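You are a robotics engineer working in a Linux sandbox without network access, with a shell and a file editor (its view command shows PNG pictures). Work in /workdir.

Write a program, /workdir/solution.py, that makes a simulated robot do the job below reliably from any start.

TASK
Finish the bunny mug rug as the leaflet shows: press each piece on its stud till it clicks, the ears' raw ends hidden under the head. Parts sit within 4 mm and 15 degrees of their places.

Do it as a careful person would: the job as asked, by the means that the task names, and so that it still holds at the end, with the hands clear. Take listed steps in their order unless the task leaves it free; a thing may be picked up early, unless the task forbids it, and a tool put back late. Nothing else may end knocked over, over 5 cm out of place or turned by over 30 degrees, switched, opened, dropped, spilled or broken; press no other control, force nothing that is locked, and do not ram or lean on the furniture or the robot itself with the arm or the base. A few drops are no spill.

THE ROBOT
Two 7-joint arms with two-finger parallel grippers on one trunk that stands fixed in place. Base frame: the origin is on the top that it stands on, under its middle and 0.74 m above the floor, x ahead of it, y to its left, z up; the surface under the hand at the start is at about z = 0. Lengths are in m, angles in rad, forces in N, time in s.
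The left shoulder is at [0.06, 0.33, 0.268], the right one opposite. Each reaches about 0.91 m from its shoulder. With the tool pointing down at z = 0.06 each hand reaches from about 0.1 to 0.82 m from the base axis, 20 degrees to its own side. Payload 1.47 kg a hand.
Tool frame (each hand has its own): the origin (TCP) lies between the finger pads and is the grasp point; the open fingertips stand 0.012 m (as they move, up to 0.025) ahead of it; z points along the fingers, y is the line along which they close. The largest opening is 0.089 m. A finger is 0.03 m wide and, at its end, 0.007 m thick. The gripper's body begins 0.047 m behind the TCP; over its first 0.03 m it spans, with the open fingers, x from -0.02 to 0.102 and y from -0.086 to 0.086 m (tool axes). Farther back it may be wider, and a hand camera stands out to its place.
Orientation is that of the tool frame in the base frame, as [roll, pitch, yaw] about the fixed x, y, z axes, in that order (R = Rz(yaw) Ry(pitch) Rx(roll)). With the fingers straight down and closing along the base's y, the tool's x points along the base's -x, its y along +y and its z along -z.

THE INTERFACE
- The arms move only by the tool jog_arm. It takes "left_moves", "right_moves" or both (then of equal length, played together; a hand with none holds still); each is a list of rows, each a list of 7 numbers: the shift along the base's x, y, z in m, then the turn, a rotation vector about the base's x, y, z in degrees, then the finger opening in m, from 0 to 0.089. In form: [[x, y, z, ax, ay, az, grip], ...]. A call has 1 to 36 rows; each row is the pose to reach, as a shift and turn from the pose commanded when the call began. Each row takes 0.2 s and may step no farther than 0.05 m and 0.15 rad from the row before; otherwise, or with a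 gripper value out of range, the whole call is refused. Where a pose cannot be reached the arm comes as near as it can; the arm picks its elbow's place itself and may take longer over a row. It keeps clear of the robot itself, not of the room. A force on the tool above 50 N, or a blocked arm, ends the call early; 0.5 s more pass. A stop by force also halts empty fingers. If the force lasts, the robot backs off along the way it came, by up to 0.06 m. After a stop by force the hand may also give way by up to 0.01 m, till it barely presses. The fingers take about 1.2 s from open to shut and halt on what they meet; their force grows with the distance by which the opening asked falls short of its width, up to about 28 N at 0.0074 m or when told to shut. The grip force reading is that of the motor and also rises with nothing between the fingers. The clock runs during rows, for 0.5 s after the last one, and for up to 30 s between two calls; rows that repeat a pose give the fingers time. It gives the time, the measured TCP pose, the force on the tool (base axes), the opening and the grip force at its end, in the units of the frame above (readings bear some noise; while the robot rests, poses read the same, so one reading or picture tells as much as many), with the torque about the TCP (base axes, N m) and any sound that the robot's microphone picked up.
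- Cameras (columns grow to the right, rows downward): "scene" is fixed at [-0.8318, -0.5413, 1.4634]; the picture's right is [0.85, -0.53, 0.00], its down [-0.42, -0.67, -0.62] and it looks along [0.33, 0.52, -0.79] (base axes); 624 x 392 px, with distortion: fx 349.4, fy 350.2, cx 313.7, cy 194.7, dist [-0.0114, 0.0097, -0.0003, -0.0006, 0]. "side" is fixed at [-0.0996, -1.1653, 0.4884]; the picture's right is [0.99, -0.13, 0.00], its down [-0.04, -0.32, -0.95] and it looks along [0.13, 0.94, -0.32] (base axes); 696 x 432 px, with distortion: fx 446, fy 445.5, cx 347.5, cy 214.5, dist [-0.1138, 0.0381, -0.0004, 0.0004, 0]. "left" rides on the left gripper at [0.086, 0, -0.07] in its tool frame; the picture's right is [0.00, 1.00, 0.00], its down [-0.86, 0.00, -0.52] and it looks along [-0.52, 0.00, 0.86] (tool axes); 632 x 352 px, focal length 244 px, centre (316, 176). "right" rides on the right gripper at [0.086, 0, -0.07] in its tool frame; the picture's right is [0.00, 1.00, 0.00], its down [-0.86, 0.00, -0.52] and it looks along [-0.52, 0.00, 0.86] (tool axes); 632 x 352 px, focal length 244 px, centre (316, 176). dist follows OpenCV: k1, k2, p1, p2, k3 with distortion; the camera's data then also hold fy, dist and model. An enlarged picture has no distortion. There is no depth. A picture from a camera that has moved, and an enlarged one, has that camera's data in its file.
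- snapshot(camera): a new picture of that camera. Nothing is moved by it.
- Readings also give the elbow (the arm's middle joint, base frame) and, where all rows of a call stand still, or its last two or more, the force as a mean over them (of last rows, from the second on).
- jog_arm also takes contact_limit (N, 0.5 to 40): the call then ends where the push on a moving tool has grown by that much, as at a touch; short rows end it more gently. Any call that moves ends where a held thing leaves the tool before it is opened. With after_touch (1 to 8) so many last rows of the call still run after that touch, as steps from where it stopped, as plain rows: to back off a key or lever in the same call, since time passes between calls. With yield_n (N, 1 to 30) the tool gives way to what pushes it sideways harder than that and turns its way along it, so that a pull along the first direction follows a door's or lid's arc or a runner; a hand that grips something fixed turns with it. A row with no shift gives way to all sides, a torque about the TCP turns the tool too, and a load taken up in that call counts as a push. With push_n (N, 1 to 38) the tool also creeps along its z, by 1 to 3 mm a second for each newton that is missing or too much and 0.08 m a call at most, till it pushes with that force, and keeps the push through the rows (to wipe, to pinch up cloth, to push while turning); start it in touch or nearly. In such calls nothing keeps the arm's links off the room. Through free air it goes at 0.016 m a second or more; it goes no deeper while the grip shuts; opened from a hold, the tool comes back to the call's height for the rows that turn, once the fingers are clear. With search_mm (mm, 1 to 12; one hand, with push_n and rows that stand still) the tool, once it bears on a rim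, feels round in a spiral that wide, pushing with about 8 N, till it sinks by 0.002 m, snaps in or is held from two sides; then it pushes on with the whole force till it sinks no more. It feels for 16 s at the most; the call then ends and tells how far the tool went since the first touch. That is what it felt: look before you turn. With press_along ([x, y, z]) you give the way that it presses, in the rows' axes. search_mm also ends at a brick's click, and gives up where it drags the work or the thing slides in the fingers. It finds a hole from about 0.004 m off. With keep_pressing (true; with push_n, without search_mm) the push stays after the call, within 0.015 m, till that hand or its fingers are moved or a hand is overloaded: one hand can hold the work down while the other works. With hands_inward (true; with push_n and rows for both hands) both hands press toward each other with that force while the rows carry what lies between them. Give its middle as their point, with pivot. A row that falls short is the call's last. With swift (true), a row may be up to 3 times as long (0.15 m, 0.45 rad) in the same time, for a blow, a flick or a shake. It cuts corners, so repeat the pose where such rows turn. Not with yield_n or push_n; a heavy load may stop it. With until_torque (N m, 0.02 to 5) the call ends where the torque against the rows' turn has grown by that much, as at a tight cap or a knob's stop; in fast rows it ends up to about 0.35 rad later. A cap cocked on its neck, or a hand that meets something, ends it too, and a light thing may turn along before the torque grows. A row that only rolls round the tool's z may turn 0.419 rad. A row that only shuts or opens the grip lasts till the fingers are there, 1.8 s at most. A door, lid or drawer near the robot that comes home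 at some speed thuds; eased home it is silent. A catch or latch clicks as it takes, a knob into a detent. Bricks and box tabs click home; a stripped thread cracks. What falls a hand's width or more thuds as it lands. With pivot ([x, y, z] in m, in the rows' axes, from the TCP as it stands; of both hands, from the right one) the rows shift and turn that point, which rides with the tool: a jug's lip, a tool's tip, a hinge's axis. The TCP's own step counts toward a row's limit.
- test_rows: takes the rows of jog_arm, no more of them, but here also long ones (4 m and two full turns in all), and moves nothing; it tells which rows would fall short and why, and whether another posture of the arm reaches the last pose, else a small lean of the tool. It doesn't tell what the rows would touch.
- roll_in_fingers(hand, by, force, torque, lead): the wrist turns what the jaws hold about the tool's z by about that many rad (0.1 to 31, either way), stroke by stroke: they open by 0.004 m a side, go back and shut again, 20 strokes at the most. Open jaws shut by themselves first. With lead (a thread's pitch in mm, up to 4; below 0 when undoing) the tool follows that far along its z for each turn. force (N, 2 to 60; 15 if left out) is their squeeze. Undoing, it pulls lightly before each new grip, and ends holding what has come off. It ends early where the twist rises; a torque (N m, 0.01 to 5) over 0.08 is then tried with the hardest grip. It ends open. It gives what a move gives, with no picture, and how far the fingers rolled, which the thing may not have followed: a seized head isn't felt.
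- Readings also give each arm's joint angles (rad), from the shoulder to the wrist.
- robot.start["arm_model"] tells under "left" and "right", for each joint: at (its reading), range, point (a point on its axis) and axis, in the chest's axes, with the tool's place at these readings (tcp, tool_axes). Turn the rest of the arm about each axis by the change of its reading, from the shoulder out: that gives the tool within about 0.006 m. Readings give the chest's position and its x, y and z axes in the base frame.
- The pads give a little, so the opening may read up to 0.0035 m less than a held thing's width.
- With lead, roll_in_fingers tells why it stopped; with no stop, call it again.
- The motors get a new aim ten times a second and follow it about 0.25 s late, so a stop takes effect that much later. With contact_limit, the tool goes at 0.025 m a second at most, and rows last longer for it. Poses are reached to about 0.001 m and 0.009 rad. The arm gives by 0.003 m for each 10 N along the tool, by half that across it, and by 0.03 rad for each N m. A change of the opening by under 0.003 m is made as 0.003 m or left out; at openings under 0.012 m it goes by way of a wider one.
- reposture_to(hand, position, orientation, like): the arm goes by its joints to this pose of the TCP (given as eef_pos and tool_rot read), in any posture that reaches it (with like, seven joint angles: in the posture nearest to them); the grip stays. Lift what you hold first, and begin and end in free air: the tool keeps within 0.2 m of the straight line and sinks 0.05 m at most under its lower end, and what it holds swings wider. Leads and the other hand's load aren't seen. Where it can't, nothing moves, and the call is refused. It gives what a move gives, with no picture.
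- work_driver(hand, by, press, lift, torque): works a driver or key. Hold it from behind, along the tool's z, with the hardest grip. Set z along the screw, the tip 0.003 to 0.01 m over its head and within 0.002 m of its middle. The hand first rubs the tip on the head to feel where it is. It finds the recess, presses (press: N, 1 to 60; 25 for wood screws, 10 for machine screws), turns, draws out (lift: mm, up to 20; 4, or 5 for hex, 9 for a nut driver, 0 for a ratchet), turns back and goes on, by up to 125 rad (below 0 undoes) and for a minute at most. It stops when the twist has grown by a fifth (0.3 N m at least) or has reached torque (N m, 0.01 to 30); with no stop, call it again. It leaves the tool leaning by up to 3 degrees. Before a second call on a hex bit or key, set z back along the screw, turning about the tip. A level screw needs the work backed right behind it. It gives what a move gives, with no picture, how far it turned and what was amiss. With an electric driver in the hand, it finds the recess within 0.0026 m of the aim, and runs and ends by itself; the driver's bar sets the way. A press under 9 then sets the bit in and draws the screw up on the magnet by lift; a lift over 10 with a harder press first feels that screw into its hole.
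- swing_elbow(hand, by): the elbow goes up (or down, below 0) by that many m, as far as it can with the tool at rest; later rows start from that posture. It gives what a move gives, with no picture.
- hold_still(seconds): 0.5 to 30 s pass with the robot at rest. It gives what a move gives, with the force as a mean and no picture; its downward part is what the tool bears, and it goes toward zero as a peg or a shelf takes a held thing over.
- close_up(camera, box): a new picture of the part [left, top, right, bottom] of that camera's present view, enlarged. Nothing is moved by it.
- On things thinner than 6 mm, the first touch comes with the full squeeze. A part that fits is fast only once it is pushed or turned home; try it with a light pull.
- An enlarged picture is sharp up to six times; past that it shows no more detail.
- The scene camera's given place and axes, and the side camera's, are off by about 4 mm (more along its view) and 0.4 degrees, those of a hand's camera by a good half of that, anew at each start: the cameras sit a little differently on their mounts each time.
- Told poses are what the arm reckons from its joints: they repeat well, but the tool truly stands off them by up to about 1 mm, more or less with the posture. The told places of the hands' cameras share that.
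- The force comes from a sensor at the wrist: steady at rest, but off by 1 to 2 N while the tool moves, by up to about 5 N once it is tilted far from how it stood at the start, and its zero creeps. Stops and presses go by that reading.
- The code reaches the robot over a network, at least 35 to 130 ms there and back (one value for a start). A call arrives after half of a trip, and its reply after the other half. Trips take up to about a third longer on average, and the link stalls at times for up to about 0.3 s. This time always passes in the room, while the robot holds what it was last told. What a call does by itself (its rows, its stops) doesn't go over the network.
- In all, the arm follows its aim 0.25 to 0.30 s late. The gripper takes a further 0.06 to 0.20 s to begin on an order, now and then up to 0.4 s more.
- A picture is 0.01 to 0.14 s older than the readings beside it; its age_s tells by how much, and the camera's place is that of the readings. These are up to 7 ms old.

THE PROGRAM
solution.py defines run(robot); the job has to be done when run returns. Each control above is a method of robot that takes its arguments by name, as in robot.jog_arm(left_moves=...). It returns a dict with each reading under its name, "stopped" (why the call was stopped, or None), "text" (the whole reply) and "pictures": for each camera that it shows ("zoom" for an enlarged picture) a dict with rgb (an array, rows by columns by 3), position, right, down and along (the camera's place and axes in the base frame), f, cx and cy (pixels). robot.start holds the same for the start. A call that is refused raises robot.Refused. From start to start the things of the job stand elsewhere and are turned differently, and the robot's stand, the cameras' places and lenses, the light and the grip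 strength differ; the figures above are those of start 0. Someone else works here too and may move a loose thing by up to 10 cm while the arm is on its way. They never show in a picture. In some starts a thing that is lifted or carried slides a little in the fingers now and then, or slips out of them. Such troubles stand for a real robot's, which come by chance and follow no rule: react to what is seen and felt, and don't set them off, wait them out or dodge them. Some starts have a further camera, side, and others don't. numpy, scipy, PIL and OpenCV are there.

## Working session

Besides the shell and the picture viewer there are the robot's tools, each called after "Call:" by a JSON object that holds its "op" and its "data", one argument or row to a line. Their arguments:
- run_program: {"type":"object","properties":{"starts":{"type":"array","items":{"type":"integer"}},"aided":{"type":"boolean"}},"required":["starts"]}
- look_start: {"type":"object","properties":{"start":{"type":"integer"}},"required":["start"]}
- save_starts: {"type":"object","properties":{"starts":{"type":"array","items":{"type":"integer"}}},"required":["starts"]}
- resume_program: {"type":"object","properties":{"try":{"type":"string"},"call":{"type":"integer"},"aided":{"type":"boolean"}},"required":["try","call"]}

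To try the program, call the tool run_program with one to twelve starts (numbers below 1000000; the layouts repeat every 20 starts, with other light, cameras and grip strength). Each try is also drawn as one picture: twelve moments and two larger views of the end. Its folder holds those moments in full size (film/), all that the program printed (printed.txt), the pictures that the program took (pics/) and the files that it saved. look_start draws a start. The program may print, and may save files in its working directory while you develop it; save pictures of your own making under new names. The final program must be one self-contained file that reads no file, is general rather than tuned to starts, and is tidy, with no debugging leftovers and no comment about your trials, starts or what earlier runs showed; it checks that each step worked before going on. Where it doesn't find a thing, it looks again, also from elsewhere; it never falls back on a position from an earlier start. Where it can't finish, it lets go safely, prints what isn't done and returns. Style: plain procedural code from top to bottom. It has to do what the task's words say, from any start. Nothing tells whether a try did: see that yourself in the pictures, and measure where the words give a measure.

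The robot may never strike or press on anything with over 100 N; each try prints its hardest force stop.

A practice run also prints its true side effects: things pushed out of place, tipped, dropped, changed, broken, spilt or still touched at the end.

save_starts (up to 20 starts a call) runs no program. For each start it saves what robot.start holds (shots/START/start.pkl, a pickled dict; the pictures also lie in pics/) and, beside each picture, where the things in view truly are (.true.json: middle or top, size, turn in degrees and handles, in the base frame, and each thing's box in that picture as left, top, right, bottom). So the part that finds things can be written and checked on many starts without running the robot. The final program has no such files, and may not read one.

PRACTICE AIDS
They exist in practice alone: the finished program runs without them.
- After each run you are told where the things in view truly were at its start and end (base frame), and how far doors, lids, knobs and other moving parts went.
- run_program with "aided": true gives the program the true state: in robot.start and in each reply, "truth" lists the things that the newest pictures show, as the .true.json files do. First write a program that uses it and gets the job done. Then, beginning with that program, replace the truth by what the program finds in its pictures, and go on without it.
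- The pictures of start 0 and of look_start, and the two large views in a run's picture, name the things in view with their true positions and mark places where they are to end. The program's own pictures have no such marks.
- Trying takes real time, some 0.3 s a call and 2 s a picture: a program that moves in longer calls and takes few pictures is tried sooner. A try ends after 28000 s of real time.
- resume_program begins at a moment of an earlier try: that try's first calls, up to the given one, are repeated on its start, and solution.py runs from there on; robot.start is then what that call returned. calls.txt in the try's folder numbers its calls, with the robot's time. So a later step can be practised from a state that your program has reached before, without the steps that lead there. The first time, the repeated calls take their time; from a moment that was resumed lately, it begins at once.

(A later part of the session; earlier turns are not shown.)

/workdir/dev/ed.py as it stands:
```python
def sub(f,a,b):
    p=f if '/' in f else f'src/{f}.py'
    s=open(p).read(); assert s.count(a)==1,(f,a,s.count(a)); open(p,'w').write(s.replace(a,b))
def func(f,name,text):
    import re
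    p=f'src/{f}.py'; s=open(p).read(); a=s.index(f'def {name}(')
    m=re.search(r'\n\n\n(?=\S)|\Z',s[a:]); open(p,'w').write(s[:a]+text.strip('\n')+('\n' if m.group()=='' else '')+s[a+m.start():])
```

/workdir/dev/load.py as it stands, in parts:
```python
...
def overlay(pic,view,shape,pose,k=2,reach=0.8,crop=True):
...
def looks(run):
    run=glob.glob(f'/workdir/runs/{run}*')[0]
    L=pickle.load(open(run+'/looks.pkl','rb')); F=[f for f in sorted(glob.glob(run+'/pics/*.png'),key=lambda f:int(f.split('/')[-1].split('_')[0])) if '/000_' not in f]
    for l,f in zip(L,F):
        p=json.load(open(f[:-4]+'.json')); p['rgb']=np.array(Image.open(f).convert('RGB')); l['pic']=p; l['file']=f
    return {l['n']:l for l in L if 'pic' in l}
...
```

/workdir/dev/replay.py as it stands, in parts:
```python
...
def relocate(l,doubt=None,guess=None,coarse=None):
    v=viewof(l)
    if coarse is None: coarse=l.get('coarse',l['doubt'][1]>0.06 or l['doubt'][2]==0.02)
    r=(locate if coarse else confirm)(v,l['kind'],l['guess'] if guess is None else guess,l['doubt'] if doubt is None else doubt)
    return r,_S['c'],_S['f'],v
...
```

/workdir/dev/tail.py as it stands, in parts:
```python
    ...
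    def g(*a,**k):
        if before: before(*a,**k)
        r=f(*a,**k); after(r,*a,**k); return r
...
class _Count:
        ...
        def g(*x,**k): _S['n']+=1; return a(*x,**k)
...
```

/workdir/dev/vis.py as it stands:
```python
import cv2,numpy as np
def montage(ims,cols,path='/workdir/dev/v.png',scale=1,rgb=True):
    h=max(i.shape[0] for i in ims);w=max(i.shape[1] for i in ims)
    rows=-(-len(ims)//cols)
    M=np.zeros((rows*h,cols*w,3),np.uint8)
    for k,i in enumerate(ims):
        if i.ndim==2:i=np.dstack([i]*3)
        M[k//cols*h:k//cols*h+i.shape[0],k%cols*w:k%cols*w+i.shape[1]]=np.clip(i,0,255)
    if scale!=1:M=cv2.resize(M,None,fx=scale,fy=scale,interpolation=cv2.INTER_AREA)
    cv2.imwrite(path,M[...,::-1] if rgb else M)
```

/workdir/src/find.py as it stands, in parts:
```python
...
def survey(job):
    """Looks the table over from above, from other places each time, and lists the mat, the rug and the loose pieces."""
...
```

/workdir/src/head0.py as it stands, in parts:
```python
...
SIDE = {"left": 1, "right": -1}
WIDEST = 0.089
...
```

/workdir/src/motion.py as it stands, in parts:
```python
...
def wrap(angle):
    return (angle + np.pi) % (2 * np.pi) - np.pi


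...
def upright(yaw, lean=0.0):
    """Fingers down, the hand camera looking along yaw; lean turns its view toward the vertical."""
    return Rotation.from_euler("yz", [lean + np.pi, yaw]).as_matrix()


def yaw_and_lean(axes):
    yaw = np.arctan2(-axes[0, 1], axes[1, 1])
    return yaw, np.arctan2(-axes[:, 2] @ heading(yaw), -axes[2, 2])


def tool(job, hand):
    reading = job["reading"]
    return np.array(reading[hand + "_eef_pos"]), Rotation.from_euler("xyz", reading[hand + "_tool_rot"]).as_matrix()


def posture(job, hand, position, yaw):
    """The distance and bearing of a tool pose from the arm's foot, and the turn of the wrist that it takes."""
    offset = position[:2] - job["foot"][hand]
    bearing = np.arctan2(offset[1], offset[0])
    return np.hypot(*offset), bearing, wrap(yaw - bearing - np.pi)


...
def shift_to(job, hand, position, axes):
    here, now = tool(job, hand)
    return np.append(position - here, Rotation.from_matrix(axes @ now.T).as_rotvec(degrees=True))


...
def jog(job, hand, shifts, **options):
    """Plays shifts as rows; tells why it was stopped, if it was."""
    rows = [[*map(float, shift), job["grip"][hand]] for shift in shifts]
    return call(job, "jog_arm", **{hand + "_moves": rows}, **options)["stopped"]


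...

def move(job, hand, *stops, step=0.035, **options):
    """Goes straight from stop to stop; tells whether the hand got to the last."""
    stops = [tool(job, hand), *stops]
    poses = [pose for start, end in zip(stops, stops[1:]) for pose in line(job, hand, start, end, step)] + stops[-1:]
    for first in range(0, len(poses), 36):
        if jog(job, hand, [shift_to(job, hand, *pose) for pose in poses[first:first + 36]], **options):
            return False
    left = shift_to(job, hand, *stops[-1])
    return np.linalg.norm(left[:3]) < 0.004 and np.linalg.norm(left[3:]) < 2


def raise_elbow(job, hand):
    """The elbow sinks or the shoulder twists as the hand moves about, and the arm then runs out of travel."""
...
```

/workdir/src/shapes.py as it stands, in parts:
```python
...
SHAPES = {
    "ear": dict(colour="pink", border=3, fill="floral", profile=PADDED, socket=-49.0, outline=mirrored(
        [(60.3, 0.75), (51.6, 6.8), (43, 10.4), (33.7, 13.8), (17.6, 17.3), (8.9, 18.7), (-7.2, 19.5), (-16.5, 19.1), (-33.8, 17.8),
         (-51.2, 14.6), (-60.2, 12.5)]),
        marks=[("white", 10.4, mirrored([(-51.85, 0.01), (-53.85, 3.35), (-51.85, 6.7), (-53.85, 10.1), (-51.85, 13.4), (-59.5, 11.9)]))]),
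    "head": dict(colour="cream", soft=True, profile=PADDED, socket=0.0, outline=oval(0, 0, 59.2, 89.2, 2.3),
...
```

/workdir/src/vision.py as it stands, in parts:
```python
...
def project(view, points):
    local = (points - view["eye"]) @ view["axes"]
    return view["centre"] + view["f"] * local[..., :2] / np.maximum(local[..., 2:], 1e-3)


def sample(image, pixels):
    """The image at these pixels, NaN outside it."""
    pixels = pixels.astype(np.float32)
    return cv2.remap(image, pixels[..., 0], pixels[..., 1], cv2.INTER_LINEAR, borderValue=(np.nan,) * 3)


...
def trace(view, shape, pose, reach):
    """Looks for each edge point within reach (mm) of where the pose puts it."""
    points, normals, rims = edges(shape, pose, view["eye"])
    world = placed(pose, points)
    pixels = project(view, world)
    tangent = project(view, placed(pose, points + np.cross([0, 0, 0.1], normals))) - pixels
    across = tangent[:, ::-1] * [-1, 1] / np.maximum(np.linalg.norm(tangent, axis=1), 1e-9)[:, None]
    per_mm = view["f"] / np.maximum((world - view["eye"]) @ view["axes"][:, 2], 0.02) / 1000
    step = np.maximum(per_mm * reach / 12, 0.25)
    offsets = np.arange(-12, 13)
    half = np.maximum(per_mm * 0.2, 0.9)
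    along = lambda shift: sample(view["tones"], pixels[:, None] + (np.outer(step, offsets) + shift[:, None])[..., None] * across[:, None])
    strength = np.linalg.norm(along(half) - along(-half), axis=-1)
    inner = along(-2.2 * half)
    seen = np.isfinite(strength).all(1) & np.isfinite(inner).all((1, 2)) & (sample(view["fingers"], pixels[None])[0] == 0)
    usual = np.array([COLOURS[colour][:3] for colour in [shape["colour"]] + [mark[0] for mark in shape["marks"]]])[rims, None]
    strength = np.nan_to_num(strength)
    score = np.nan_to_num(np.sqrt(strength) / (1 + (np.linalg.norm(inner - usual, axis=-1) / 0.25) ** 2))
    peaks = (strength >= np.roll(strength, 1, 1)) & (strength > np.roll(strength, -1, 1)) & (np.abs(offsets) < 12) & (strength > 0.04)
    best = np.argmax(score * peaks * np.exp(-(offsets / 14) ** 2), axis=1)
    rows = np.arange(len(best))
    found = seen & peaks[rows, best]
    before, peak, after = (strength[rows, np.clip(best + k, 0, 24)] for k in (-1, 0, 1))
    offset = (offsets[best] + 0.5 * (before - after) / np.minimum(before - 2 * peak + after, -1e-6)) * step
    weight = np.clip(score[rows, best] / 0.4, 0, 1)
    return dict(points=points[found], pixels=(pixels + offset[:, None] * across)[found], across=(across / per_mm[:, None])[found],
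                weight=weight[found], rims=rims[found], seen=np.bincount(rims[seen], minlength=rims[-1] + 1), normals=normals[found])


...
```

```bash
cd /workdir && cat > lg <<'E'
#!/bin/bash
# lg RUN [from] [to]
grep -v "  seat" runs/$1/log.txt | sed 's/  */ /g; s/ 0\. 0\. \]/]/; s/\[ /[/g; s/ \]/]/g' | cut -c1-${W:-170} | awk -v a=${2:-0} -v b=${3:-99999} '($1+0>=a && $1+0<=b) || $1+0==0'
E
chmod +x lg; ./lg 020_start1; cat runs/020_start1/calls.txt; ./lg 020_start19 170
```

```text
 5 Traceback (most recent call last):
 File "solution.py", line 952, in run
 try: _run(_Count(robot))
 ~~~~^^^^^^^^^^^^^^^
 File "solution.py", line 871, in run
 survey(job)
 ~~~~~~^^^^^
 File "solution.py", line 897, in g
 r=f(*a,**k); after(r,*a,**k); return r
 File "solution.py", line 501, in survey
 travel(job, hand, eye - axes @ CAMERA_AT, axes)
 ~~~~~~^^^^^^^^^^^^^^^^^^^^^^^^^^^^^^^^^^^^^^^^^
 File "solution.py", line 897, in g
 r=f(*a,**k); after(r,*a,**k); return r
 File "solution.py", line 126, in travel
 move(job, hand, (at_height(here, enter[2]), now), (enter, now), (leave, axes))
 ~~~~^^^^^^^^^^^^^^^^^^^^^^^^^^^^^^^^^^^^^^^^^^^^^^^^^^^^^^^^^^^^^^^^^^^^^^^^^^
 File "solution.py", line 101, in move
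 if jog(job, hand, [shift_to(job, hand, *pose) for pose in poses[first:first + 36]], **options):
 ~~~^^^^^^^^^^^^^^^^^^^^^^^^^^^^^^^^^^^^^^^^^^^^^^^^^^^^^^^^^^^^^^^^^^^^^^^^^^^^^^^^^^^^^^^^
 File "solution.py", line 897, in g
 r=f(*a,**k); after(r,*a,**k); return r
 File "solution.py", line 76, in jog
 return call(job, "jog_arm", **{hand + "_moves": rows}, **options)["stopped"]
 ~~~~^^^^^^^^^^^^^^^^^^^^^^^^^^^^^^^^^^^^^^^^^^^^^^^^^^^^^^
 File "solution.py", line 897, in g
 r=f(*a,**k); after(r,*a,**k); return r
 File "solution.py", line 67, in call
 reply = getattr(job["robot"], control)(**arguments)
 File "solution.py", line 945, in g
 def g(*x,**k): _S['n']+=1; return a(*x,**k)
 ~^^^^^^^^
 ~~~~~~~~~~~~^^
Refused: row 1 steps farther than a row can; nothing moved

1 7.8 s jog_arm
2 9.1 s jog_arm
3 11.7 s jog_arm
4 15.5 s jog_arm
171 lower left [0.4 0.1 3.5] F[-0.6 0.1 0.2] w50.0 g5.0
176 confirm head [0.2 0.7 0.7 -0.1 0.6 -0.4] @ [357.9 80.5 21.2 -0.] s0.85 m [91 87 64] T(357,82,z22,y0,t0)
180 lower left [0.5 -0.4 3.2] F[-0.3 -0.1 1.2] w29.6 g0.0
185 ! None ['heard: snap']
186 press [4, 11, 14, 18, 23, 0]
186 press_home True
186 -> True t 309.2
186 STEP nose
190 locate nose [3.4 -6.5 0. 0. 0.9 -0.6] @ [508.5 -35.5 3. 0.] s0.89 m [77] T(511,-42,z3,y-122,t0)
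190 grasp left fits r0.581 wrist-51 lean-0.00 W15.4
192 lower left [-0.9 -0.2 -0.2] F[-0.2 0. 0.1] w25.6 g0.1
194 confirm nose [0.6 -0.2 -0. 0. -0. -0.] @ [511.9 -42. 3. -90.] s0.89 m [57] T(511,-42,z3,y-122,t0)
196 pick True F[-0.2 -0.1 0.2] w15.2 g26.1
199 locate head [0.7 -0.2 -0.1 -0.3 -0.7 0.1] @ [358.1 81.7 20.6 -0.3] s0.67 m [74 56 80] T(357,82,z21,y0,t0)
200 confirm nose [0.5 -2.4 -0. 0. -0.1 0.] @ [350.9 82.3 48. -0.2] s0.67 m [61] T(350,81,z48,y-32,t1)
204 lower left [-0. 0.4 1.9] F[-0.2 0. 0.2] w15.2 g25.7
206 put down [243. 86.5 3. -0.2]
206 -> False t 338.3
206 STEP nose
209 locate nose [-0.4 0. 0. 0. -0.3 -0.2] @ [243. 86.5 3. -0.2] s0.90 m [88] T(242,87,z3,y-32,t0)
209 grasp left fits r0.300 wrist54 lean-0.00 W15.4
211 lower left [0.1 -0.2 -0.1] F[0.2 -0.1 0.2] w25.6 g0.0
213 confirm nose [0. -1.1 -0. 0. 0. 0.] @ [242.6 86.5 3. -0.2] s0.90 m [76] T(242,86,z3,y-33,t0)
215 pick True F[-0.2 -0.1 0.2] w15.2 g25.7
218 locate head [0.6 0.1 0.1 -0.4 -0.8 0.3] @ [358.1 81.7 20.6 -0.3] s0.66 m [75 60 87] T(357,82,z21,y0,t0)
219 confirm nose [0.2 0.2 -0. 0. -0.1 -0.] @ [351.1 81.8 47.2 -0.6] s0.66 m [63] T(350,82,z47,y-33,t0)
221 locate head [0.6 -0. -0. -0.3 -0.8 0.2] @ [358.1 81.7 20.6 -0.3] s0.63 m [76 57 84] T(357,82,z21,y0,t0)
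222 confirm nose [-0.4 -0. -0. 0. -0.1 -0.] @ [351.3 81.7 44.3 -0.6] s0.63 m [66] T(350,82,z45,y-33,t0)
225 lower left [0.1 -0. 3.2] F[-0.7 0.4 0.8] w15.2 g26.6
229 locate head [1.3 -0.1 0.1 -0.3 -1. -0.1] @ [358.1 81.7 20.6 -0.3] s0.69 m [88 77 81] T(358,82,z21,y0,t0)
230 confirm nose [0.4 -0.4 -0.1 0. 0.1 -0.1] @ [351.5 81.8 31.9 -0.6] s0.69 m [69] T(351,82,z32,y-31,t0)
234 lower left [0.6 -0.4 2.6] F[-0.3 0.3 1.4] w0.0 g22.5
236 ! None ['heard: snap']
237 press [4, 9, 0]
237 press_home True
237 -> True t 375.2
237 STEP left eye
240 locate eye [2.1 5.9 0. 0. 0. -1.1] @ [375. -154. 3. 0.] s0.83 m [66] T(376,-148,z3,y53,t0)
240 grasp left fits r0.570 wrist57 lean-0.00 W13.4
242 lower left [0.2 -0.6 -0.1] F[-0.1 -0.3 0.3] w22.8 g0.0
244 confirm eye None @ [377.1 -148.1 3. 90.] s0.83 m [41] T(376,-149,z3,y53,t0)
246 pick True F[-0.4 0.2 0.] w14.0 g25.1
250 locate head [0.8 -0.4 -0.1 -0.5 0. 0.1] @ [358.1 81.7 20.6 -0.3] s0.51 m [82 91 78] T(358,82,z21,y0,t0)
251 confirm eye [0.6 0.1 -0. 0. 0. -0.] @ [366. 99.9 47. -0.5] s0.51 m [79] T(365,101,z47,y-38,t1)
253 locate head [1. -0.6 0. -0.5 0.2 -0.] @ [358.1 81.7 20.6 -0.3] s0.50 m [84 88 53] T(358,82,z21,y0,t0)
254 confirm eye [0.4 0. -0. 0. 0. -0.] @ [366.8 99.8 44.3 -0.9] s0.50 m [76] T(366,100,z44,y-38,t1)
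257 lower left [0.4 0.4 3.3] F[0. 0.2 0.8] w14.0 g24.9
261 locate head [0.8 -0.5 0.3 -0.4 0.1 -0.3] @ [358.1 81.7 20.6 -0.3] s0.54 m [92 91 91] T(358,82,z21,y0,t0)
262 confirm eye [-0. 1. -0. 0. 0. 0. 0. 0.] @ [367.2 99.9 32.1 -0.8] s0.54 m [86] T(366,101,z32,y-38,t0)
266 lower left [0.5 0.4 2.] F[-0.4 -0.3 1.2] w0.0 g22.4
268 ! None ['heard: snap']
269 press [5, 10, 0]
269 press_home True
269 -> True t 414.7
269 STEP right eye
287 cal right True [384.8 18.2 3.8 0.2] [-0.7 -1.7 -3.5 5.5 4.2 -6.1] [93 81]
291 locate eye [-2. 5.7 0. 0. -1. -0.1] @ [303. -356.5 3. 0.] s0.84 m [76] T(303,-350,z3,y60,t0)
291 grasp right fits r0.235 wrist5 lean-0.00 W13.4
293 lower left [0.3 -0.1 0.] F[0.3 0.2 0.3] w23.2 g0.1
295 confirm eye [0.5 -0.7 -0. 0. -0. -0.] @ [301. -350.8 3. -90.] s0.84 m [58] T(303,-351,z3,y60,t0)
297 pick True F[0.2 0.4 -0.6] w14.0 g27.7
301 locate head None @ [356.7 79.9 20.9 0.2] s0.41 m [14 92 16] T(358,82,z21,y0,t0)
305 lower left [0.4 1.1 2.2] F[0.3 -0.4 0.5] w14.0 g27.9
307 put down [243.4 57.1 3. 0.2]
307 -> False t 488.9
327 ! reposture_to [] [-0.351, -0.644, 0.262, 2.381, 0.159, 1.389, -0.171]
336 SURVEY True rug [386.2 19.8 3. -0.4] mat [196.5 -359.5] [567. 399.5] carrot(470,-244) eye(246,59) paw(496,299) paw(260,-274) bow(294,375)
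336 STEP right eye
339 locate eye [-2.4 -0.5 0. 0. -0.7 -0.1] @ [246. 59. 3. 0.] s0.84 m [65] T(243,59,z3,y150,t0)
339 grasp left fits r0.332 wrist55 lean-0.00 W13.4
341 lower left [-0. -0.1 0.] F[0.1 0. 0.1] w23.2 g0.2
343 confirm eye [0.1 -0.7 -0. 0. -0. 0.] @ [243.6 58.5 3. 90.] s0.84 m [59] T(243,58,z3,y150,t0)
345 pick True F[-0.2 -0.1 -0.2] w14.0 g28.1
348 locate head None @ [358.9 81.9 20. -0.4] s0.32 m [12 0 23] T(358,82,z21,y0,t0)
352 lower left [0. -0.5 1.8] F[-0.2 -0.1 0.5] w14.0 g27.7
354 put down [241.6 60. 3. -0.7]
354 -> False t 588.8
380 SURVEY True rug [385.5 19.1 3. -0.5] mat [196.5 -361.] [565.5 398.] carrot(470,-243) eye(243,62) paw(496,299) paw(260,-274) bow(294,375)
380 STEP right eye
384 locate eye [-2.4 -3.1 0. 0. -0.5 0.5] @ [243. 62. 3. 0.] s0.83 m [64] T(242,61,z3,y59,t0)
384 grasp right fits r0.423 wrist-36 lean-0.00 W13.4
386 lower left [0.3 0.4 0.1] F[0.2 -0.3 0.3] w22.8 g0.0
388 confirm eye [0.5 0.1 -0. 0. -0. -0.] @ [240.6 58.9 3. -60.] s0.83 m [57] T(242,61,z3,y59,t0)
390 pick True F[0.2 -0.3 -0.3] w14.0 g25.3
394 locate head None @ [358.3 81.3 20. -0.5] s0.42 m [13 89 8] T(358,82,z21,y0,t0)
399 lower left [0. 0.4 1.9] F[0.2 -0.6 -0.2] w14.0 g25.3
401 put down [241.5 59.4 3. -0.6]
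401 -> False t 681.4
420 ! reposture_to [] [-0.347, -0.646, 0.26, 2.384, 0.159, 1.389, -0.171]
429 SURVEY True rug [386.4 19.3 3. -0.3] mat [194.9 -361.7] [569.4 400.7] carrot(470,-243) eye(244,60) paw(260,-274) paw(496,300) bow(294,375)
429 STEP right eye
433 locate eye [-2.3 0.5 0. 0. -0.6 0.2] @ [244.5 60.5 3. 0.] s0.84 m [65] T(241,61,z3,y118,t0)
433 grasp left fits r0.329 wrist55 lean-0.00 W13.4
435 lower left [0.4 0.1 -0.6] F[-0.1 -0.3 -0.4] w23.2 g0.0
437 confirm eye [0.3 0. -0. 0. -0. 0.] @ [242.2 61. 3. 90.] s0.84 m [58] T(241,61,z3,y118,t0)
439 pick True F[-0.3 0. -0.5] w14.0 g24.2
443 locate head None @ [358.9 81.3 20. -0.3] s0.32 m [20 48 0] T(358,82,z21,y0,t0)
448 lower left [-0.2 0.2 1.] F[-0.4 -0.2 0.] w14.0 g24.4
450 put down [254.8 58.4 3. -0.5]
450 -> False t 785.1
477 SURVEY True rug [386.1 19.1 3. -0.5] mat [196.5 -361.] [565.5 398.] carrot(470,-243) eye(256,60) paw(496,299) paw(260,-276) bow(296,375)
477 STEP right eye
481 locate eye [-2.3 -2.7 0. 0. -0.4 0.2] @ [256.5 60.5 3. 0.] s0.82 m [63] T(255,59,z3,y28,t0)
481 grasp right fits r0.428 wrist-34 lean-0.00 W13.4
483 lower left [-0.2 0.7 0.5] F[-0.1 0.1 -0.3] w23.6 g0.1
485 confirm eye [0.1 0.1 0. 0. -0. 0.] @ [254.2 57.8 3. -60.] s0.82 m [58] T(255,60,z3,y28,t0)
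487 pick True F[0. 0.2 -0.4] w14.0 g25.5
491 locate head None @ [358.9 81.2 20. -0.5] s0.41 m [11 93 20] T(358,82,z21,y0,t0)
495 lower left [0.9 0.7 2.3] F[0. -0.5 -0.1] w14.0 g24.9
497 put down [242.4 59.7 3. -0.4]
497 -> False t 876.3
516 ! reposture_to [] [-0.347, -0.642, 0.258, 2.379, 0.155, 1.393, -0.169]
525 SURVEY True rug [385.7 19.6 3. -0.6] mat [194.6 -363.] [568.4 399.9] carrot(470,-244) eye(244,64) paw(496,299) paw(260,-274) bow(296,375)
525 STEP right eye
528 locate eye [-1.9 -1.8 0. 0. -0.5 -0.1] @ [244.5 63.5 3. 0.] s0.81 m [66] T(242,62,z3,y88,t0)
528 grasp left fits r0.329 wrist55 lean-0.00 W13.4
530 lower left [0. 0.2 0.2] F[-0.2 -0.4 -0.4] w23.6 g0.1
532 confirm eye [0.4 0.1 -0. 0. -0. 0.] @ [242.6 61.7 3. 90.] s0.81 m [57] T(242,62,z3,y88,t0)
534 pick True F[-0.2 -0.5 -0.6] w14.0 g25.9
537 locate head None @ [358.5 81.8 20. -0.6] s0.32 m [16 35 0] T(358,82,z21,y0,t0)
541 lower left [0.5 -0.3 2.1] F[-0.2 -0.1 -0.3] w14.0 g25.8
543 put down [255.1 56.8 3. -0.7]
543 -> False t 976.1
571 SURVEY True rug [386.3 19. 3. -0.3] mat [196.5 -361.] [565.5 399.5] carrot(470,-243) eye(256,57) paw(260,-274) paw(496,299) bow(294,375)
571 STEP right eye
576 locate eye [-2.8 -1.5 0. 0. -0.5 0.4] @ [256.5 57.5 3. 0.] s0.82 m [62] T(255,58,z3,y-3,t0)
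576 grasp right fits r0.426 wrist-34 lean-0.00 W13.4
578 lower left [-0.1 -0.7 0.6] F[-0.3 0.7 -0.1] w23.2 g0.1
580 confirm eye None @ [253.7 56. 3. -60.] s0.82 m [48] T(255,57,z3,y-3,t0)
582 pick True F[-0.1 -0.3 -0.6] w13.6 g27.6
586 locate head None @ [358.8 81.1 20. -0.3] s0.41 m [12 92 14] T(358,82,z21,y0,t0)
591 lower left [0.2 0.7 2.3] F[-0.3 0.4 0.] w13.6 g27.5
593 put down [241.7 59.8 3. -0.4]
593 -> False t 1072.8
```

```bash
cd /workdir && cat > dev/show.py <<'E'
exec(open('/workdir/dev/replay.py').read().split("if __name__")[0])
ims=[]
for spec in sys.argv[1:]:
    run,ns=spec.split(':'); L=looks(run)
    for n in map(int,ns.split(',')):
        l=L[n]
        if 'kind' not in l: ims.append(l['pic']['rgb']); continue
        r,c,f,v=relocate(l)
        ims.append(overlay(l['pic'],v,SHAPES[l['kind']],f[0],k=1,crop=False))
        print(run,n,l['kind'],r is not None,c[0],f[1],(f[0]-l['guess'])[:3]*1000,np.degrees(wrap(f[0]-l['guess']))[3:6])
montage(ims,2)
E
python3 dev/show.py 020_start19:301,348,200,244
```

```text
020_start19 301 head False 0.40610546097205175 [0.14 0.93 0.16 0.24 0.03 0.18] [-0.31  0.26 -0.12] [-145.05    0.15   -0.2 ]
020_start19 348 head False 0.320703882109366 [0.13 0.   0.24 0.34 0.18 0.27] [  5.04 -24.09  -0.16] [-102.24    0.21    0.04]
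020_start19 200 nose True 0.320703882109366 [0.62] [ 0.51 -2.39 -0.05] [ 0.   -0.11  0.  ]
020_start19 244 eye False 0.320703882109366 [0.42] [-0.07  2.58 -0.  ] [ 0.    0.06 -0.  ]
```

View /workdir/dev/v.png

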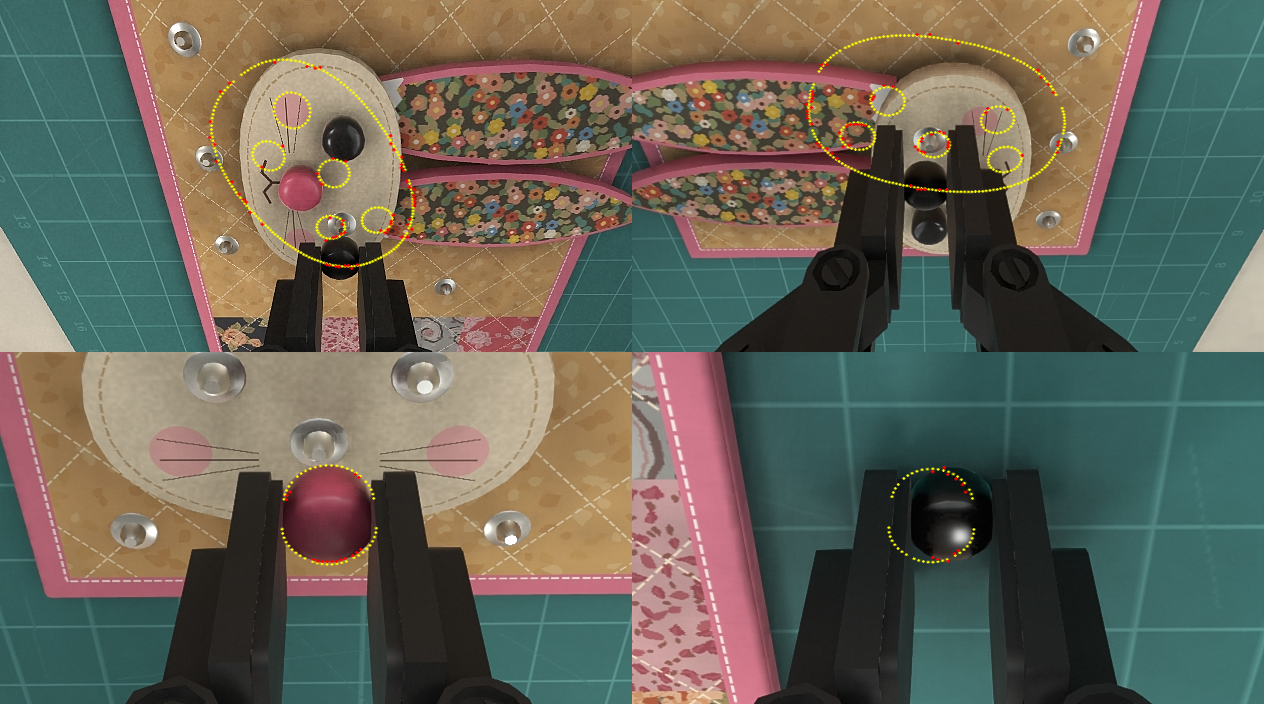

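```bash
cd /workdir && python3 - <<'E'
exec(open('/workdir/dev/load.py').read())
for s in range(20):
    d=pickle.load(open(f'shots/{s}/start.pkl','rb'))
    print(s,*[(np.round(d[h+'_eef_pos'],2).tolist(),np.round(d[h+'_tool_rot'],2).tolist(),np.round(d[h+'_joint angles'],1).tolist()[::2]) for h in SIDE])
E
```

```text
0 ([0.38, 0.42, 0.33], [-3.14, 0.0, 3.14], [-0.9, 0.5, 0.3, 2.6]) ([0.46, 0.02, 0.28], [3.14, 0.0, 3.14], [0.5, 0.2, -0.0, -2.4])
1 ([0.41, 0.34, 0.29], [3.14, 0.0, -3.14], [1.0, -0.8, -0.5, -2.7]) ([0.46, -0.02, 0.3], [-3.14, 0.0, 3.14], [0.4, 0.2, -0.0, -2.5])
2 ([0.38, 0.27, 0.32], [-3.14, -0.0, -3.14], [0.6, -0.3, -0.2, -2.8]) ([0.43, -0.16, 0.27], [-3.14, -0.0, 3.14], [1.4, -0.9, -0.3, -2.4])
3 ([0.38, 0.33, 0.33], [-3.14, 0.0, -3.14], [-0.7, 0.5, 0.3, 2.8]) ([0.46, -0.04, 0.35], [-3.14, 0.0, 3.14], [0.4, 0.2, -0.0, -2.5])
4 ([0.42, 0.18, 0.25], [-3.14, 0.0, 3.14], [0.7, -0.3, -0.1, -2.7]) ([0.34, -0.19, 0.34], [-3.14, 0.0, -3.14], [1.1, -0.4, -0.3, -2.4])
5 ([0.35, 0.3, 0.35], [-3.14, 0.0, -3.14], [1.2, -0.6, -0.5, -2.5]) ([0.46, 0.02, 0.34], [-3.14, 0.0, -3.14], [0.5, 0.2, -0.0, -2.4])
6 ([0.33, 0.42, 0.35], [-3.14, -0.0, -3.14], [-0.9, 0.4, 0.3, 2.5]) ([0.39, 0.06, 0.32], [-3.14, 0.0, 3.14], [0.8, 0.1, -0.0, -2.3])
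7 ([0.4, 0.23, 0.3], [3.13, 0.0, 3.14], [1.4, -0.8, -0.5, -2.4]) ([0.38, -0.09, 0.33], [-3.14, 0.0, 3.14], [0.8, -0.1, -0.0, -2.5])
8 ([0.41, 0.38, 0.26], [-3.14, 0.0, -3.14], [-0.8, 0.6, 0.3, 2.7]) ([0.38, -0.08, 0.31], [3.14, 0.0, -3.14], [0.8, -0.1, -0.0, -2.5])
9 ([0.49, 0.28, 0.26], [-3.14, 0.0, -3.14], [1.4, -1.1, -0.4, -2.7]) ([0.38, -0.11, 0.3], [3.14, 0.0, 3.14], [1.0, -0.3, -0.1, -2.4])
10 ([0.47, 0.31, 0.27], [-3.14, 0.0, 3.14], [1.3, -1.1, -0.5, -2.7]) ([0.37, -0.13, 0.31], [-3.14, 0.0, -3.14], [0.9, -0.3, -0.1, -2.5])
11 ([0.43, 0.32, 0.25], [3.14, 0.0, 3.14], [1.2, -1.0, -0.6, -2.6]) ([0.45, -0.12, 0.28], [3.14, 0.0, -3.14], [0.7, -0.2, -0.0, -2.6])
12 ([0.46, 0.33, 0.25], [-3.14, 0.0, 3.14], [1.3, -1.1, -0.5, -2.7]) ([0.37, -0.12, 0.33], [-3.14, 0.0, 3.14], [1.1, -0.4, -0.2, -2.4])
13 ([0.41, 0.22, 0.25], [-3.14, 0.0, -3.14], [1.2, -0.7, -0.4, -2.5]) ([0.38, -0.08, 0.29], [-3.14, 0.0, -3.14], [0.8, -0.1, -0.0, -2.5])
14 ([0.38, 0.26, 0.32], [-3.14, 0.0, 3.14], [1.2, -0.7, -0.4, -2.5]) ([0.38, -0.1, 0.32], [3.14, 0.0, 3.14], [0.9, -0.3, -0.1, -2.4])
15 ([0.41, 0.52, 0.26], [3.14, 0.0, 3.14], [-0.6, 0.1, 0.0, 2.6]) ([0.51, 0.03, 0.3], [3.14, 0.0, 3.14], [0.5, 0.3, -0.1, -2.4])
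16 ([0.55, 0.35, 0.25], [3.14, 0.0, -3.14], [1.8, -1.4, -0.8, -2.6]) ([0.38, -0.1, 0.3], [-3.14, 0.0, -3.14], [0.9, -0.2, -0.1, -2.5])
17 ([0.42, 0.34, 0.27], [3.14, 0.0, 3.14], [-0.8, 0.6, 0.3, 2.8]) ([0.39, -0.06, 0.32], [-3.14, 0.0, -3.14], [0.6, 0.1, 0.0, -2.5])
18 ([0.41, 0.43, 0.34], [-3.14, 0.0, 3.14], [-1.1, 0.6, 0.3, 2.6]) ([0.46, 0.0, 0.28], [3.14, 0.0, 3.14], [0.5, 0.2, -0.0, -2.4])
19 ([0.47, 0.44, 0.33], [3.14, 0.0, 3.14], [-1.4, 1.0, 0.3, 2.6]) ([0.39, 0.05, 0.32], [-3.14, -0.0, 3.14], [0.8, 0.1, -0.0, -2.3])
```

```bash
cd /workdir && cat > dev/t22.py <<'E'
exec(open('/workdir/dev/load.py').read())
class Fake:
    class Refused(Exception): pass
    def __init__(s,n): s.start=pickle.load(open(f'shots/{n}/start.pkl','rb')); s.r=dict(s.start)
    def jog_arm(s,**k):
        h=[x for x in SIDE if x+'_moves' in k][0]; R=np.array(k[h+'_moves'])
        P=np.vstack([np.zeros(7),R]); rot=Rotation.from_rotvec(P[:,3:6],degrees=True)
        print(h,len(R),np.linalg.norm(np.diff(P[:,:3],axis=0),axis=1).max().round(3),(rot[1:]*rot[:-1].inv()).magnitude().max().round(3),R[0])
        s.r[h+'_eef_pos']=np.array(s.r[h+'_eef_pos'])+R[-1,:3]
        s.r[h+'_tool_rot']=(rot[-1]*Rotation.from_euler('xyz',s.r[h+'_tool_rot'])).as_euler('xyz')
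        return dict(s.r,stopped=None,text='')
    def swing_elbow(s,**k): print('swing',k); return dict(s.r,stopped=None,text='')
robot=Fake(1)
job = dict(robot=robot, reading=robot.start, hand="left", grip=dict.fromkeys(SIDE, WIDEST), hold=None, clicks=0, mount={},
               foot={hand: np.array(robot.start["arm_model"][hand]["point"][0][:2]) for hand in SIDE},
               leaflet=0.5, known=False, surveys=0, loose=[], done=[], failed=[], mistaken=[])
look=lambda *a:1/0
print(job['foot'],robot.start['left_eef_pos'],robot.start['left_joint angles'],robot.start['arm_model']['left']['range'])
survey(job)
E
python3 dev/t22.py 2>&1 | head -12
```

```text
{'left': array([0.06, 0.33]), 'right': array([ 0.06, -0.33])} [0.4115, 0.3354, 0.2931] [1.028, -0.681, -0.787, 2.246, -0.469, 1.431, -2.705] [[-3.05433, 3.05433], [-2.02458, 2.05949], [-3.05433, 3.05433], [-0.05236, 3.15905], [-3.05433, 3.05433], [-1.65806, 3.10669], [-3.05433, 3.05433]]
right 36 0.024 0.127 [ 0.    0.    0.   -0.02 -0.   -0.    0.09]
right 3 0.0 0.0 [ 0.    0.    0.    0.   -0.    0.    0.09]
right 9 0.034 0.088 [-0.03 -0.02  0.    0.   -0.   -5.01  0.09]
left 36 0.021 0.128 [ 0.    0.    0.   -0.09 -0.   -0.    0.09]
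left 4 0.005 0.128 [-0.   -0.01 -0.   -0.52 -0.17 -7.3   0.09]
swing {'hand': 'left', 'by': 0.3}
left 3 0.0 0.0 [ 0.    0.    0.    0.   -0.   -0.    0.09]
Traceback (most recent call last):
  File "/workdir/dev/t22.py", line 19, in <module>
    survey(job)
    ~~~~~~^^^^^
```

View /workdir/runs/020_start1/film.png

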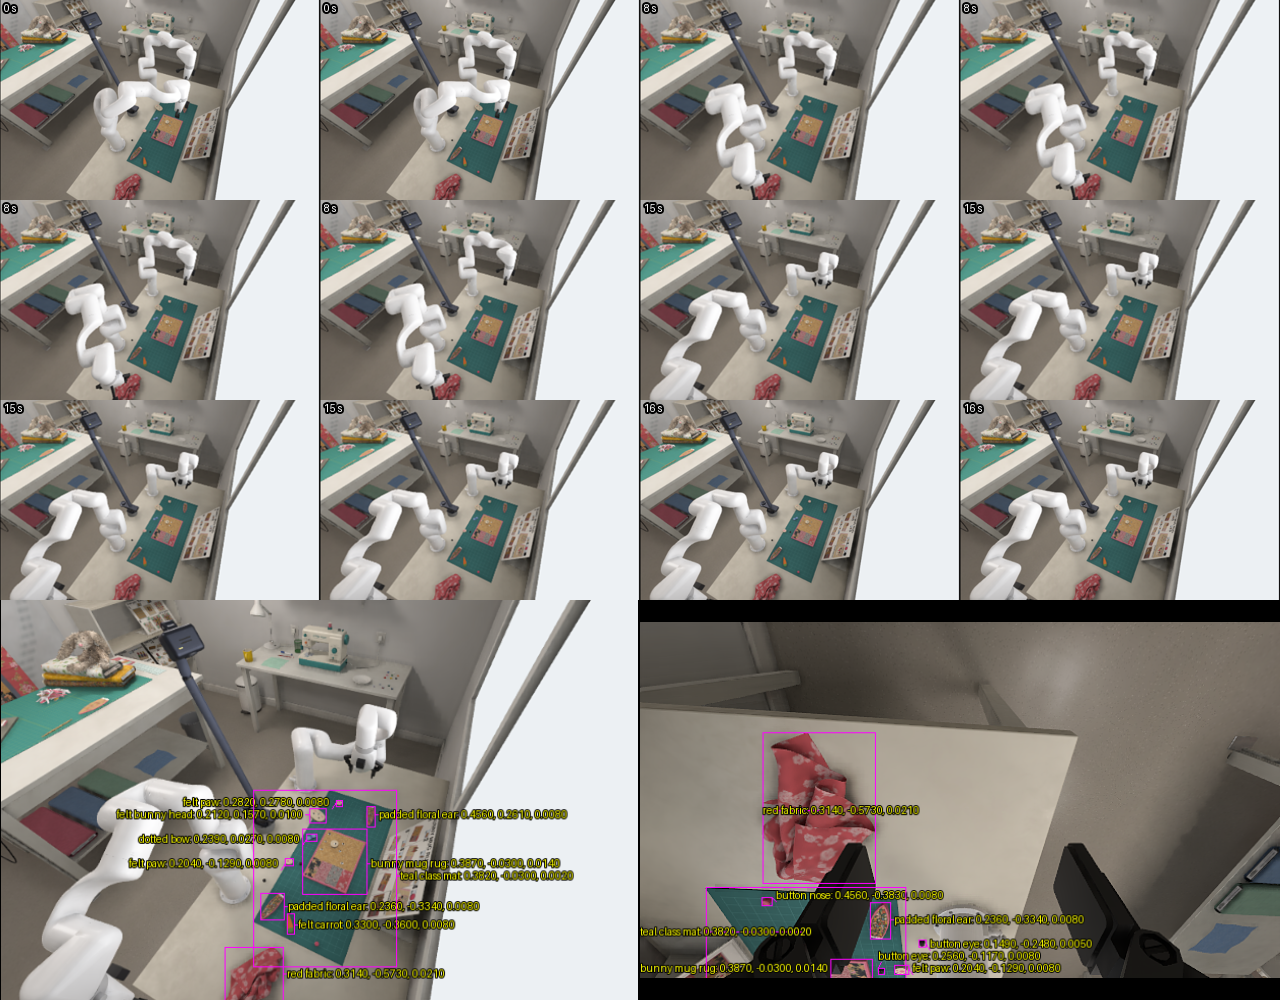

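```bash
cd /workdir && python3 - <<'E'
exec(open('/workdir/dev/ed.py').read())
func('motion','line','''
def path(job, hand, stops, step):
    """Poses on straight lines from the hand through the stops, the wrist turning the way that its last joint allows."""
    here, now = tool(job, hand)
    yaw, lean = yaw_and_lean(now)
    turned = posture(job, hand, here, yaw)[1] + np.pi + SIDE[hand] * job["reading"][hand + "_joint angles"][6]
    start = np.array([*here, turned + wrap(yaw - turned), lean, *Rotation.from_matrix(now @ upright(yaw, lean).T).as_rotvec()])
    poses = []
    for point, axes in stops:
        yaw, lean = yaw_and_lean(axes)
        _, bearing, wrist = posture(job, hand, point, yaw)
        turn = wrap(yaw - start[3])
        end = np.array([*point, start[3] + turn if abs(turn) < 0.1 else bearing + wrist + np.pi, lean, 0, 0, 0])
        change = end - start
        count = max(np.linalg.norm(change[:3]) / step, (np.linalg.norm(change[3:5]) + np.linalg.norm(change[5:])) / 0.13, 1)
        poses += [(between[:3], Rotation.from_rotvec(between[5:]).as_matrix() @ upright(*between[3:5]))
                  for between in np.linspace(start, end, int(np.ceil(count)) + 1)[1:]]
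        start = end
    return poses + poses[-1:]
''')
func('motion','move','''
def move(job, hand, *stops, step=0.035, **options):
    """Goes straight from stop to stop; tells whether the hand got to the last."""
    poses = path(job, hand, stops, step)
    for first in range(0, len(poses), 36):
        part = poses[first:first + 36]
        stopped = jog(job, hand, [shift_to(job, hand, *pose) for pose in part], **options)
        short = shift_to(job, hand, *part[-1])
        if stopped or np.linalg.norm(short[:3]) > 0.004 or np.linalg.norm(short[3:]) > 2:
            return False
    return True
''')
sub('vision','''    seen = np.isfinite(strength).all(1) & np.isfinite(inner).all((1, 2)) & (sample(view["fingers"], pixels[None])[0] == 0)
''','''    clear = (sample(view["fingers"], lines(0 * half)) == 0).all(1)
    seen = clear & np.isfinite(strength).all(1) & np.isfinite(inner).all((1, 2))
''')
sub('vision','''    along = lambda shift: sample(view["tones"], pixels[:, None] + (np.outer(step, offsets) + shift[:, None])[..., None] * across[:, None])
    strength = np.linalg.norm(along(half) - along(-half), axis=-1)
    inner = along(-2.2 * half)
''','''    lines = lambda shift: pixels[:, None] + (np.outer(step, offsets) + shift[:, None])[..., None] * across[:, None]
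    outside, inside, inner = (sample(view["tones"], lines(times * half)) for times in (1, -1, -2.2))
    strength = np.linalg.norm(outside - inside, axis=-1)
''')
E
cat > dev/t23.py <<'E'
exec(open('/workdir/dev/replay.py').read().split("if __name__")[0])
for run in sys.argv[1].split(','):
  out={}
  for n,l in looks(run).items():
    if l.get('kind') in sys.argv[2].split(',') and l['doubt'][2]==0.01:
        here,A=l['tool']; g=l['guess'].copy(); o=(g[:3]-here)@A; 
        R=[]
        for dy,dx in ((0,0),(1,1),(-1,-1)):
            g[:3]=here+A@[o[0]+dx/1000,dy/1000,o[2]]
            r,c,f,v=relocate(l,guess=g); R.append([*((f[0][:3]-here)@A*1000)[:2],f[1][0]*100])
        R=np.array(R)
        out.setdefault(l['hand'],[]).append(f"{n}{l['kind'][0]} z{g[2]*1000:.0f} x{R[0,0]:.1f} y{R[0,1]:.1f} ±{np.ptp(R[:,:2],axis=0).max():.1f} m{R[0,2]:.0f}")
  for h in out: print(run,h,' | '.join(out[h]))
E
python3 dev/t23.py 019_start0,019_start19,020_start19 nose,eye,head,ear
```

```text
019_start0 left 61e z46 x8.0 y0.7 ±1.1 m88 | 64e z24 x8.3 y0.7 ±0.0 m91 | 216h z50 x0.1 y1.1 ±0.0 m83 | 279h z50 x-0.9 y1.4 ±0.0 m85 | 282h z32 x-1.1 y1.7 ±0.0 m72 | 366n z47 x7.3 y-1.3 ±0.1 m60 | 369n z44 x7.6 y-1.6 ±0.2 m53 | 384e z46 x-1.0 y-0.6 ±0.0 m80 | 405e z47 x7.8 y1.2 ±0.2 m73 | 406e z47 x7.9 y1.3 ±0.3 m75 | 491e z48 x7.4 y1.1 ±0.3 m77 | 492e z48 x7.4 y1.0 ±0.1 m73
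019_start0 right 149e z45 x12.9 y-1.4 ±0.1 m68 | 168e z46 x-11.9 y-1.2 ±0.0 m72 | 171e z23 x-11.3 y-1.2 ±0.0 m73 | 317n z47 x9.6 y-1.2 ±8.0 m43 | 318n z47 x9.5 y-1.3 ±8.0 m39 | 540e z48 x-6.5 y0.4 ±0.0 m92 | 541e z48 x-6.5 y0.3 ±0.0 m92
019_start19 left 104e z46 x-6.1 y0.2 ±0.0 m75 | 107e z24 x-5.2 y0.1 ±0.0 m72 | 138e z47 x3.0 y-0.3 ±0.1 m80 | 141e z22 x3.5 y-0.6 ±0.0 m91 | 173h z50 x-0.9 y-1.5 ±0.0 m91 | 176h z34 x-1.0 y-1.3 ±0.0 m86 | 206n z48 x8.6 y0.4 ±0.1 m81 | 209n z44 x8.9 y0.2 ±0.0 m80 | 210n z44 x8.9 y0.2 ±0.1 m79 | 321n z48 x7.4 y0.7 ±0.2 m61 | 322n z48 x7.5 y0.8 ±0.1 m63 | 420n z47 x7.0 y0.2 ±0.1 m80 | 421n z47 x7.0 y0.3 ±0.1 m81
019_start19 right 273n z47 x6.1 y0.8 ±0.1 m78 | 274n z47 x6.0 y0.9 ±0.0 m79 | 371n z47 x7.0 y1.3 ±0.0 m67 | 372n z47 x7.0 y1.3 ±0.0 m70
020_start19 left 58e z3 x-5.7 y0.7 ±0.0 m87 | 65e z47 x-5.3 y0.2 ±0.0 m73 | 68e z23 x-4.6 y-0.1 ±0.0 m70 | 94e z3 x5.9 y-1.0 ±0.0 m95 | 101e z46 x3.4 y-0.5 ±0.0 m81 | 116e z3 x-5.9 y0.8 ±0.0 m87 | 123e z47 x-6.6 y-0.0 ±0.0 m71 | 126e z23 x-6.3 y-0.0 ±0.0 m73 | 158h z3 x-0.3 y-1.1 ±0.0 m94 | 165h z50 x-0.6 y-1.4 ±0.0 m89 | 168h z33 x-0.2 y-1.5 ±0.0 m86 | 194n z3 x7.1 y-1.6 ±0.1 m62 | 200n z48 x7.5 y0.7 ±0.1 m64 | 213n z3 x6.9 y0.7 ±0.0 m75 | 219n z47 x7.0 y0.5 ±0.1 m65 | 222n z44 x6.6 y0.5 ±0.0 m74 | 244e z3 x7.0 y0.0 ±0.1 m56 | 251e z47 x6.9 y-1.2 ±0.0 m79 | 254e z44 x6.9 y-1.6 ±0.0 m80 | 343e z3 x-7.0 y0.3 ±0.1 m60 | 437e z3 x-7.1 y0.2 ±0.1 m60 | 532e z3 x-6.6 y-0.0 ±0.1 m57
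020_start19 right 295e z3 x7.2 y0.8 ±0.1 m60 | 388e z3 x7.1 y0.3 ±5.7 m59 | 485e z3 x7.0 y0.8 ±0.0 m60 | 580e z3 x7.7 y0.8 ±6.8 m58
```

```bash
cd /workdir && cat > dev/t20.py <<'E'
exec(open('/workdir/dev/replay.py').read().split("if __name__")[0])
ims=[]
for run,ns in (('020_start19',(194,200,213,222,244,251,254,388)),('019_start0',(366,369,405,540))):
    L=looks(run)
    for n in ns:
        l=L[n]; r,c,f,v=relocate(l)
        pic=dict(l['pic']); rgb=pic['rgb'].copy(); e=cv2.Canny((v['fingers']*255).astype(np.uint8),50,100)>0; rgb=(255*(rgb/255.)**0.6).astype(np.uint8); rgb[e]=(0,255,255); pic['rgb']=rgb
        im=overlay(pic,v,SHAPES[l['kind']],f[0],k=2,crop=False)
        p=(project(v,f[0][:3]+[0,0,.005])*2).astype(int); ims.append(im[max(p[1]-150,0):p[1]+150,p[0]-160:p[0]+160])
        print(n,l['w'],(f[0][:3]-l['tool'][0])@l['tool'][1]*1000)
montage(ims,4)
E
python3 dev/t20.py
```

```text
194 0.0152 [ 7.03 -1.59 27.44]
200 0.0152 [ 7.47  0.62 27.49]
213 0.0152 [ 6.87  0.66 27.73]
222 0.0152 [ 6.65  0.51 27.81]
244 0.014 [ 7.03  0.01 27.67]
251 0.014 [ 6.9  -1.21 27.7 ]
254 0.014 [ 6.88 -1.59 27.71]
388 0.014 [ 7.12  0.29 27.8 ]
366 0.0155 [ 7.29 -1.36 27.55]
369 0.0155 [ 7.53 -1.64 27.54]
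405 0.0137 [ 7.82  1.3  28.04]
540 0.0141 [-6.52  0.35 27.54]
```

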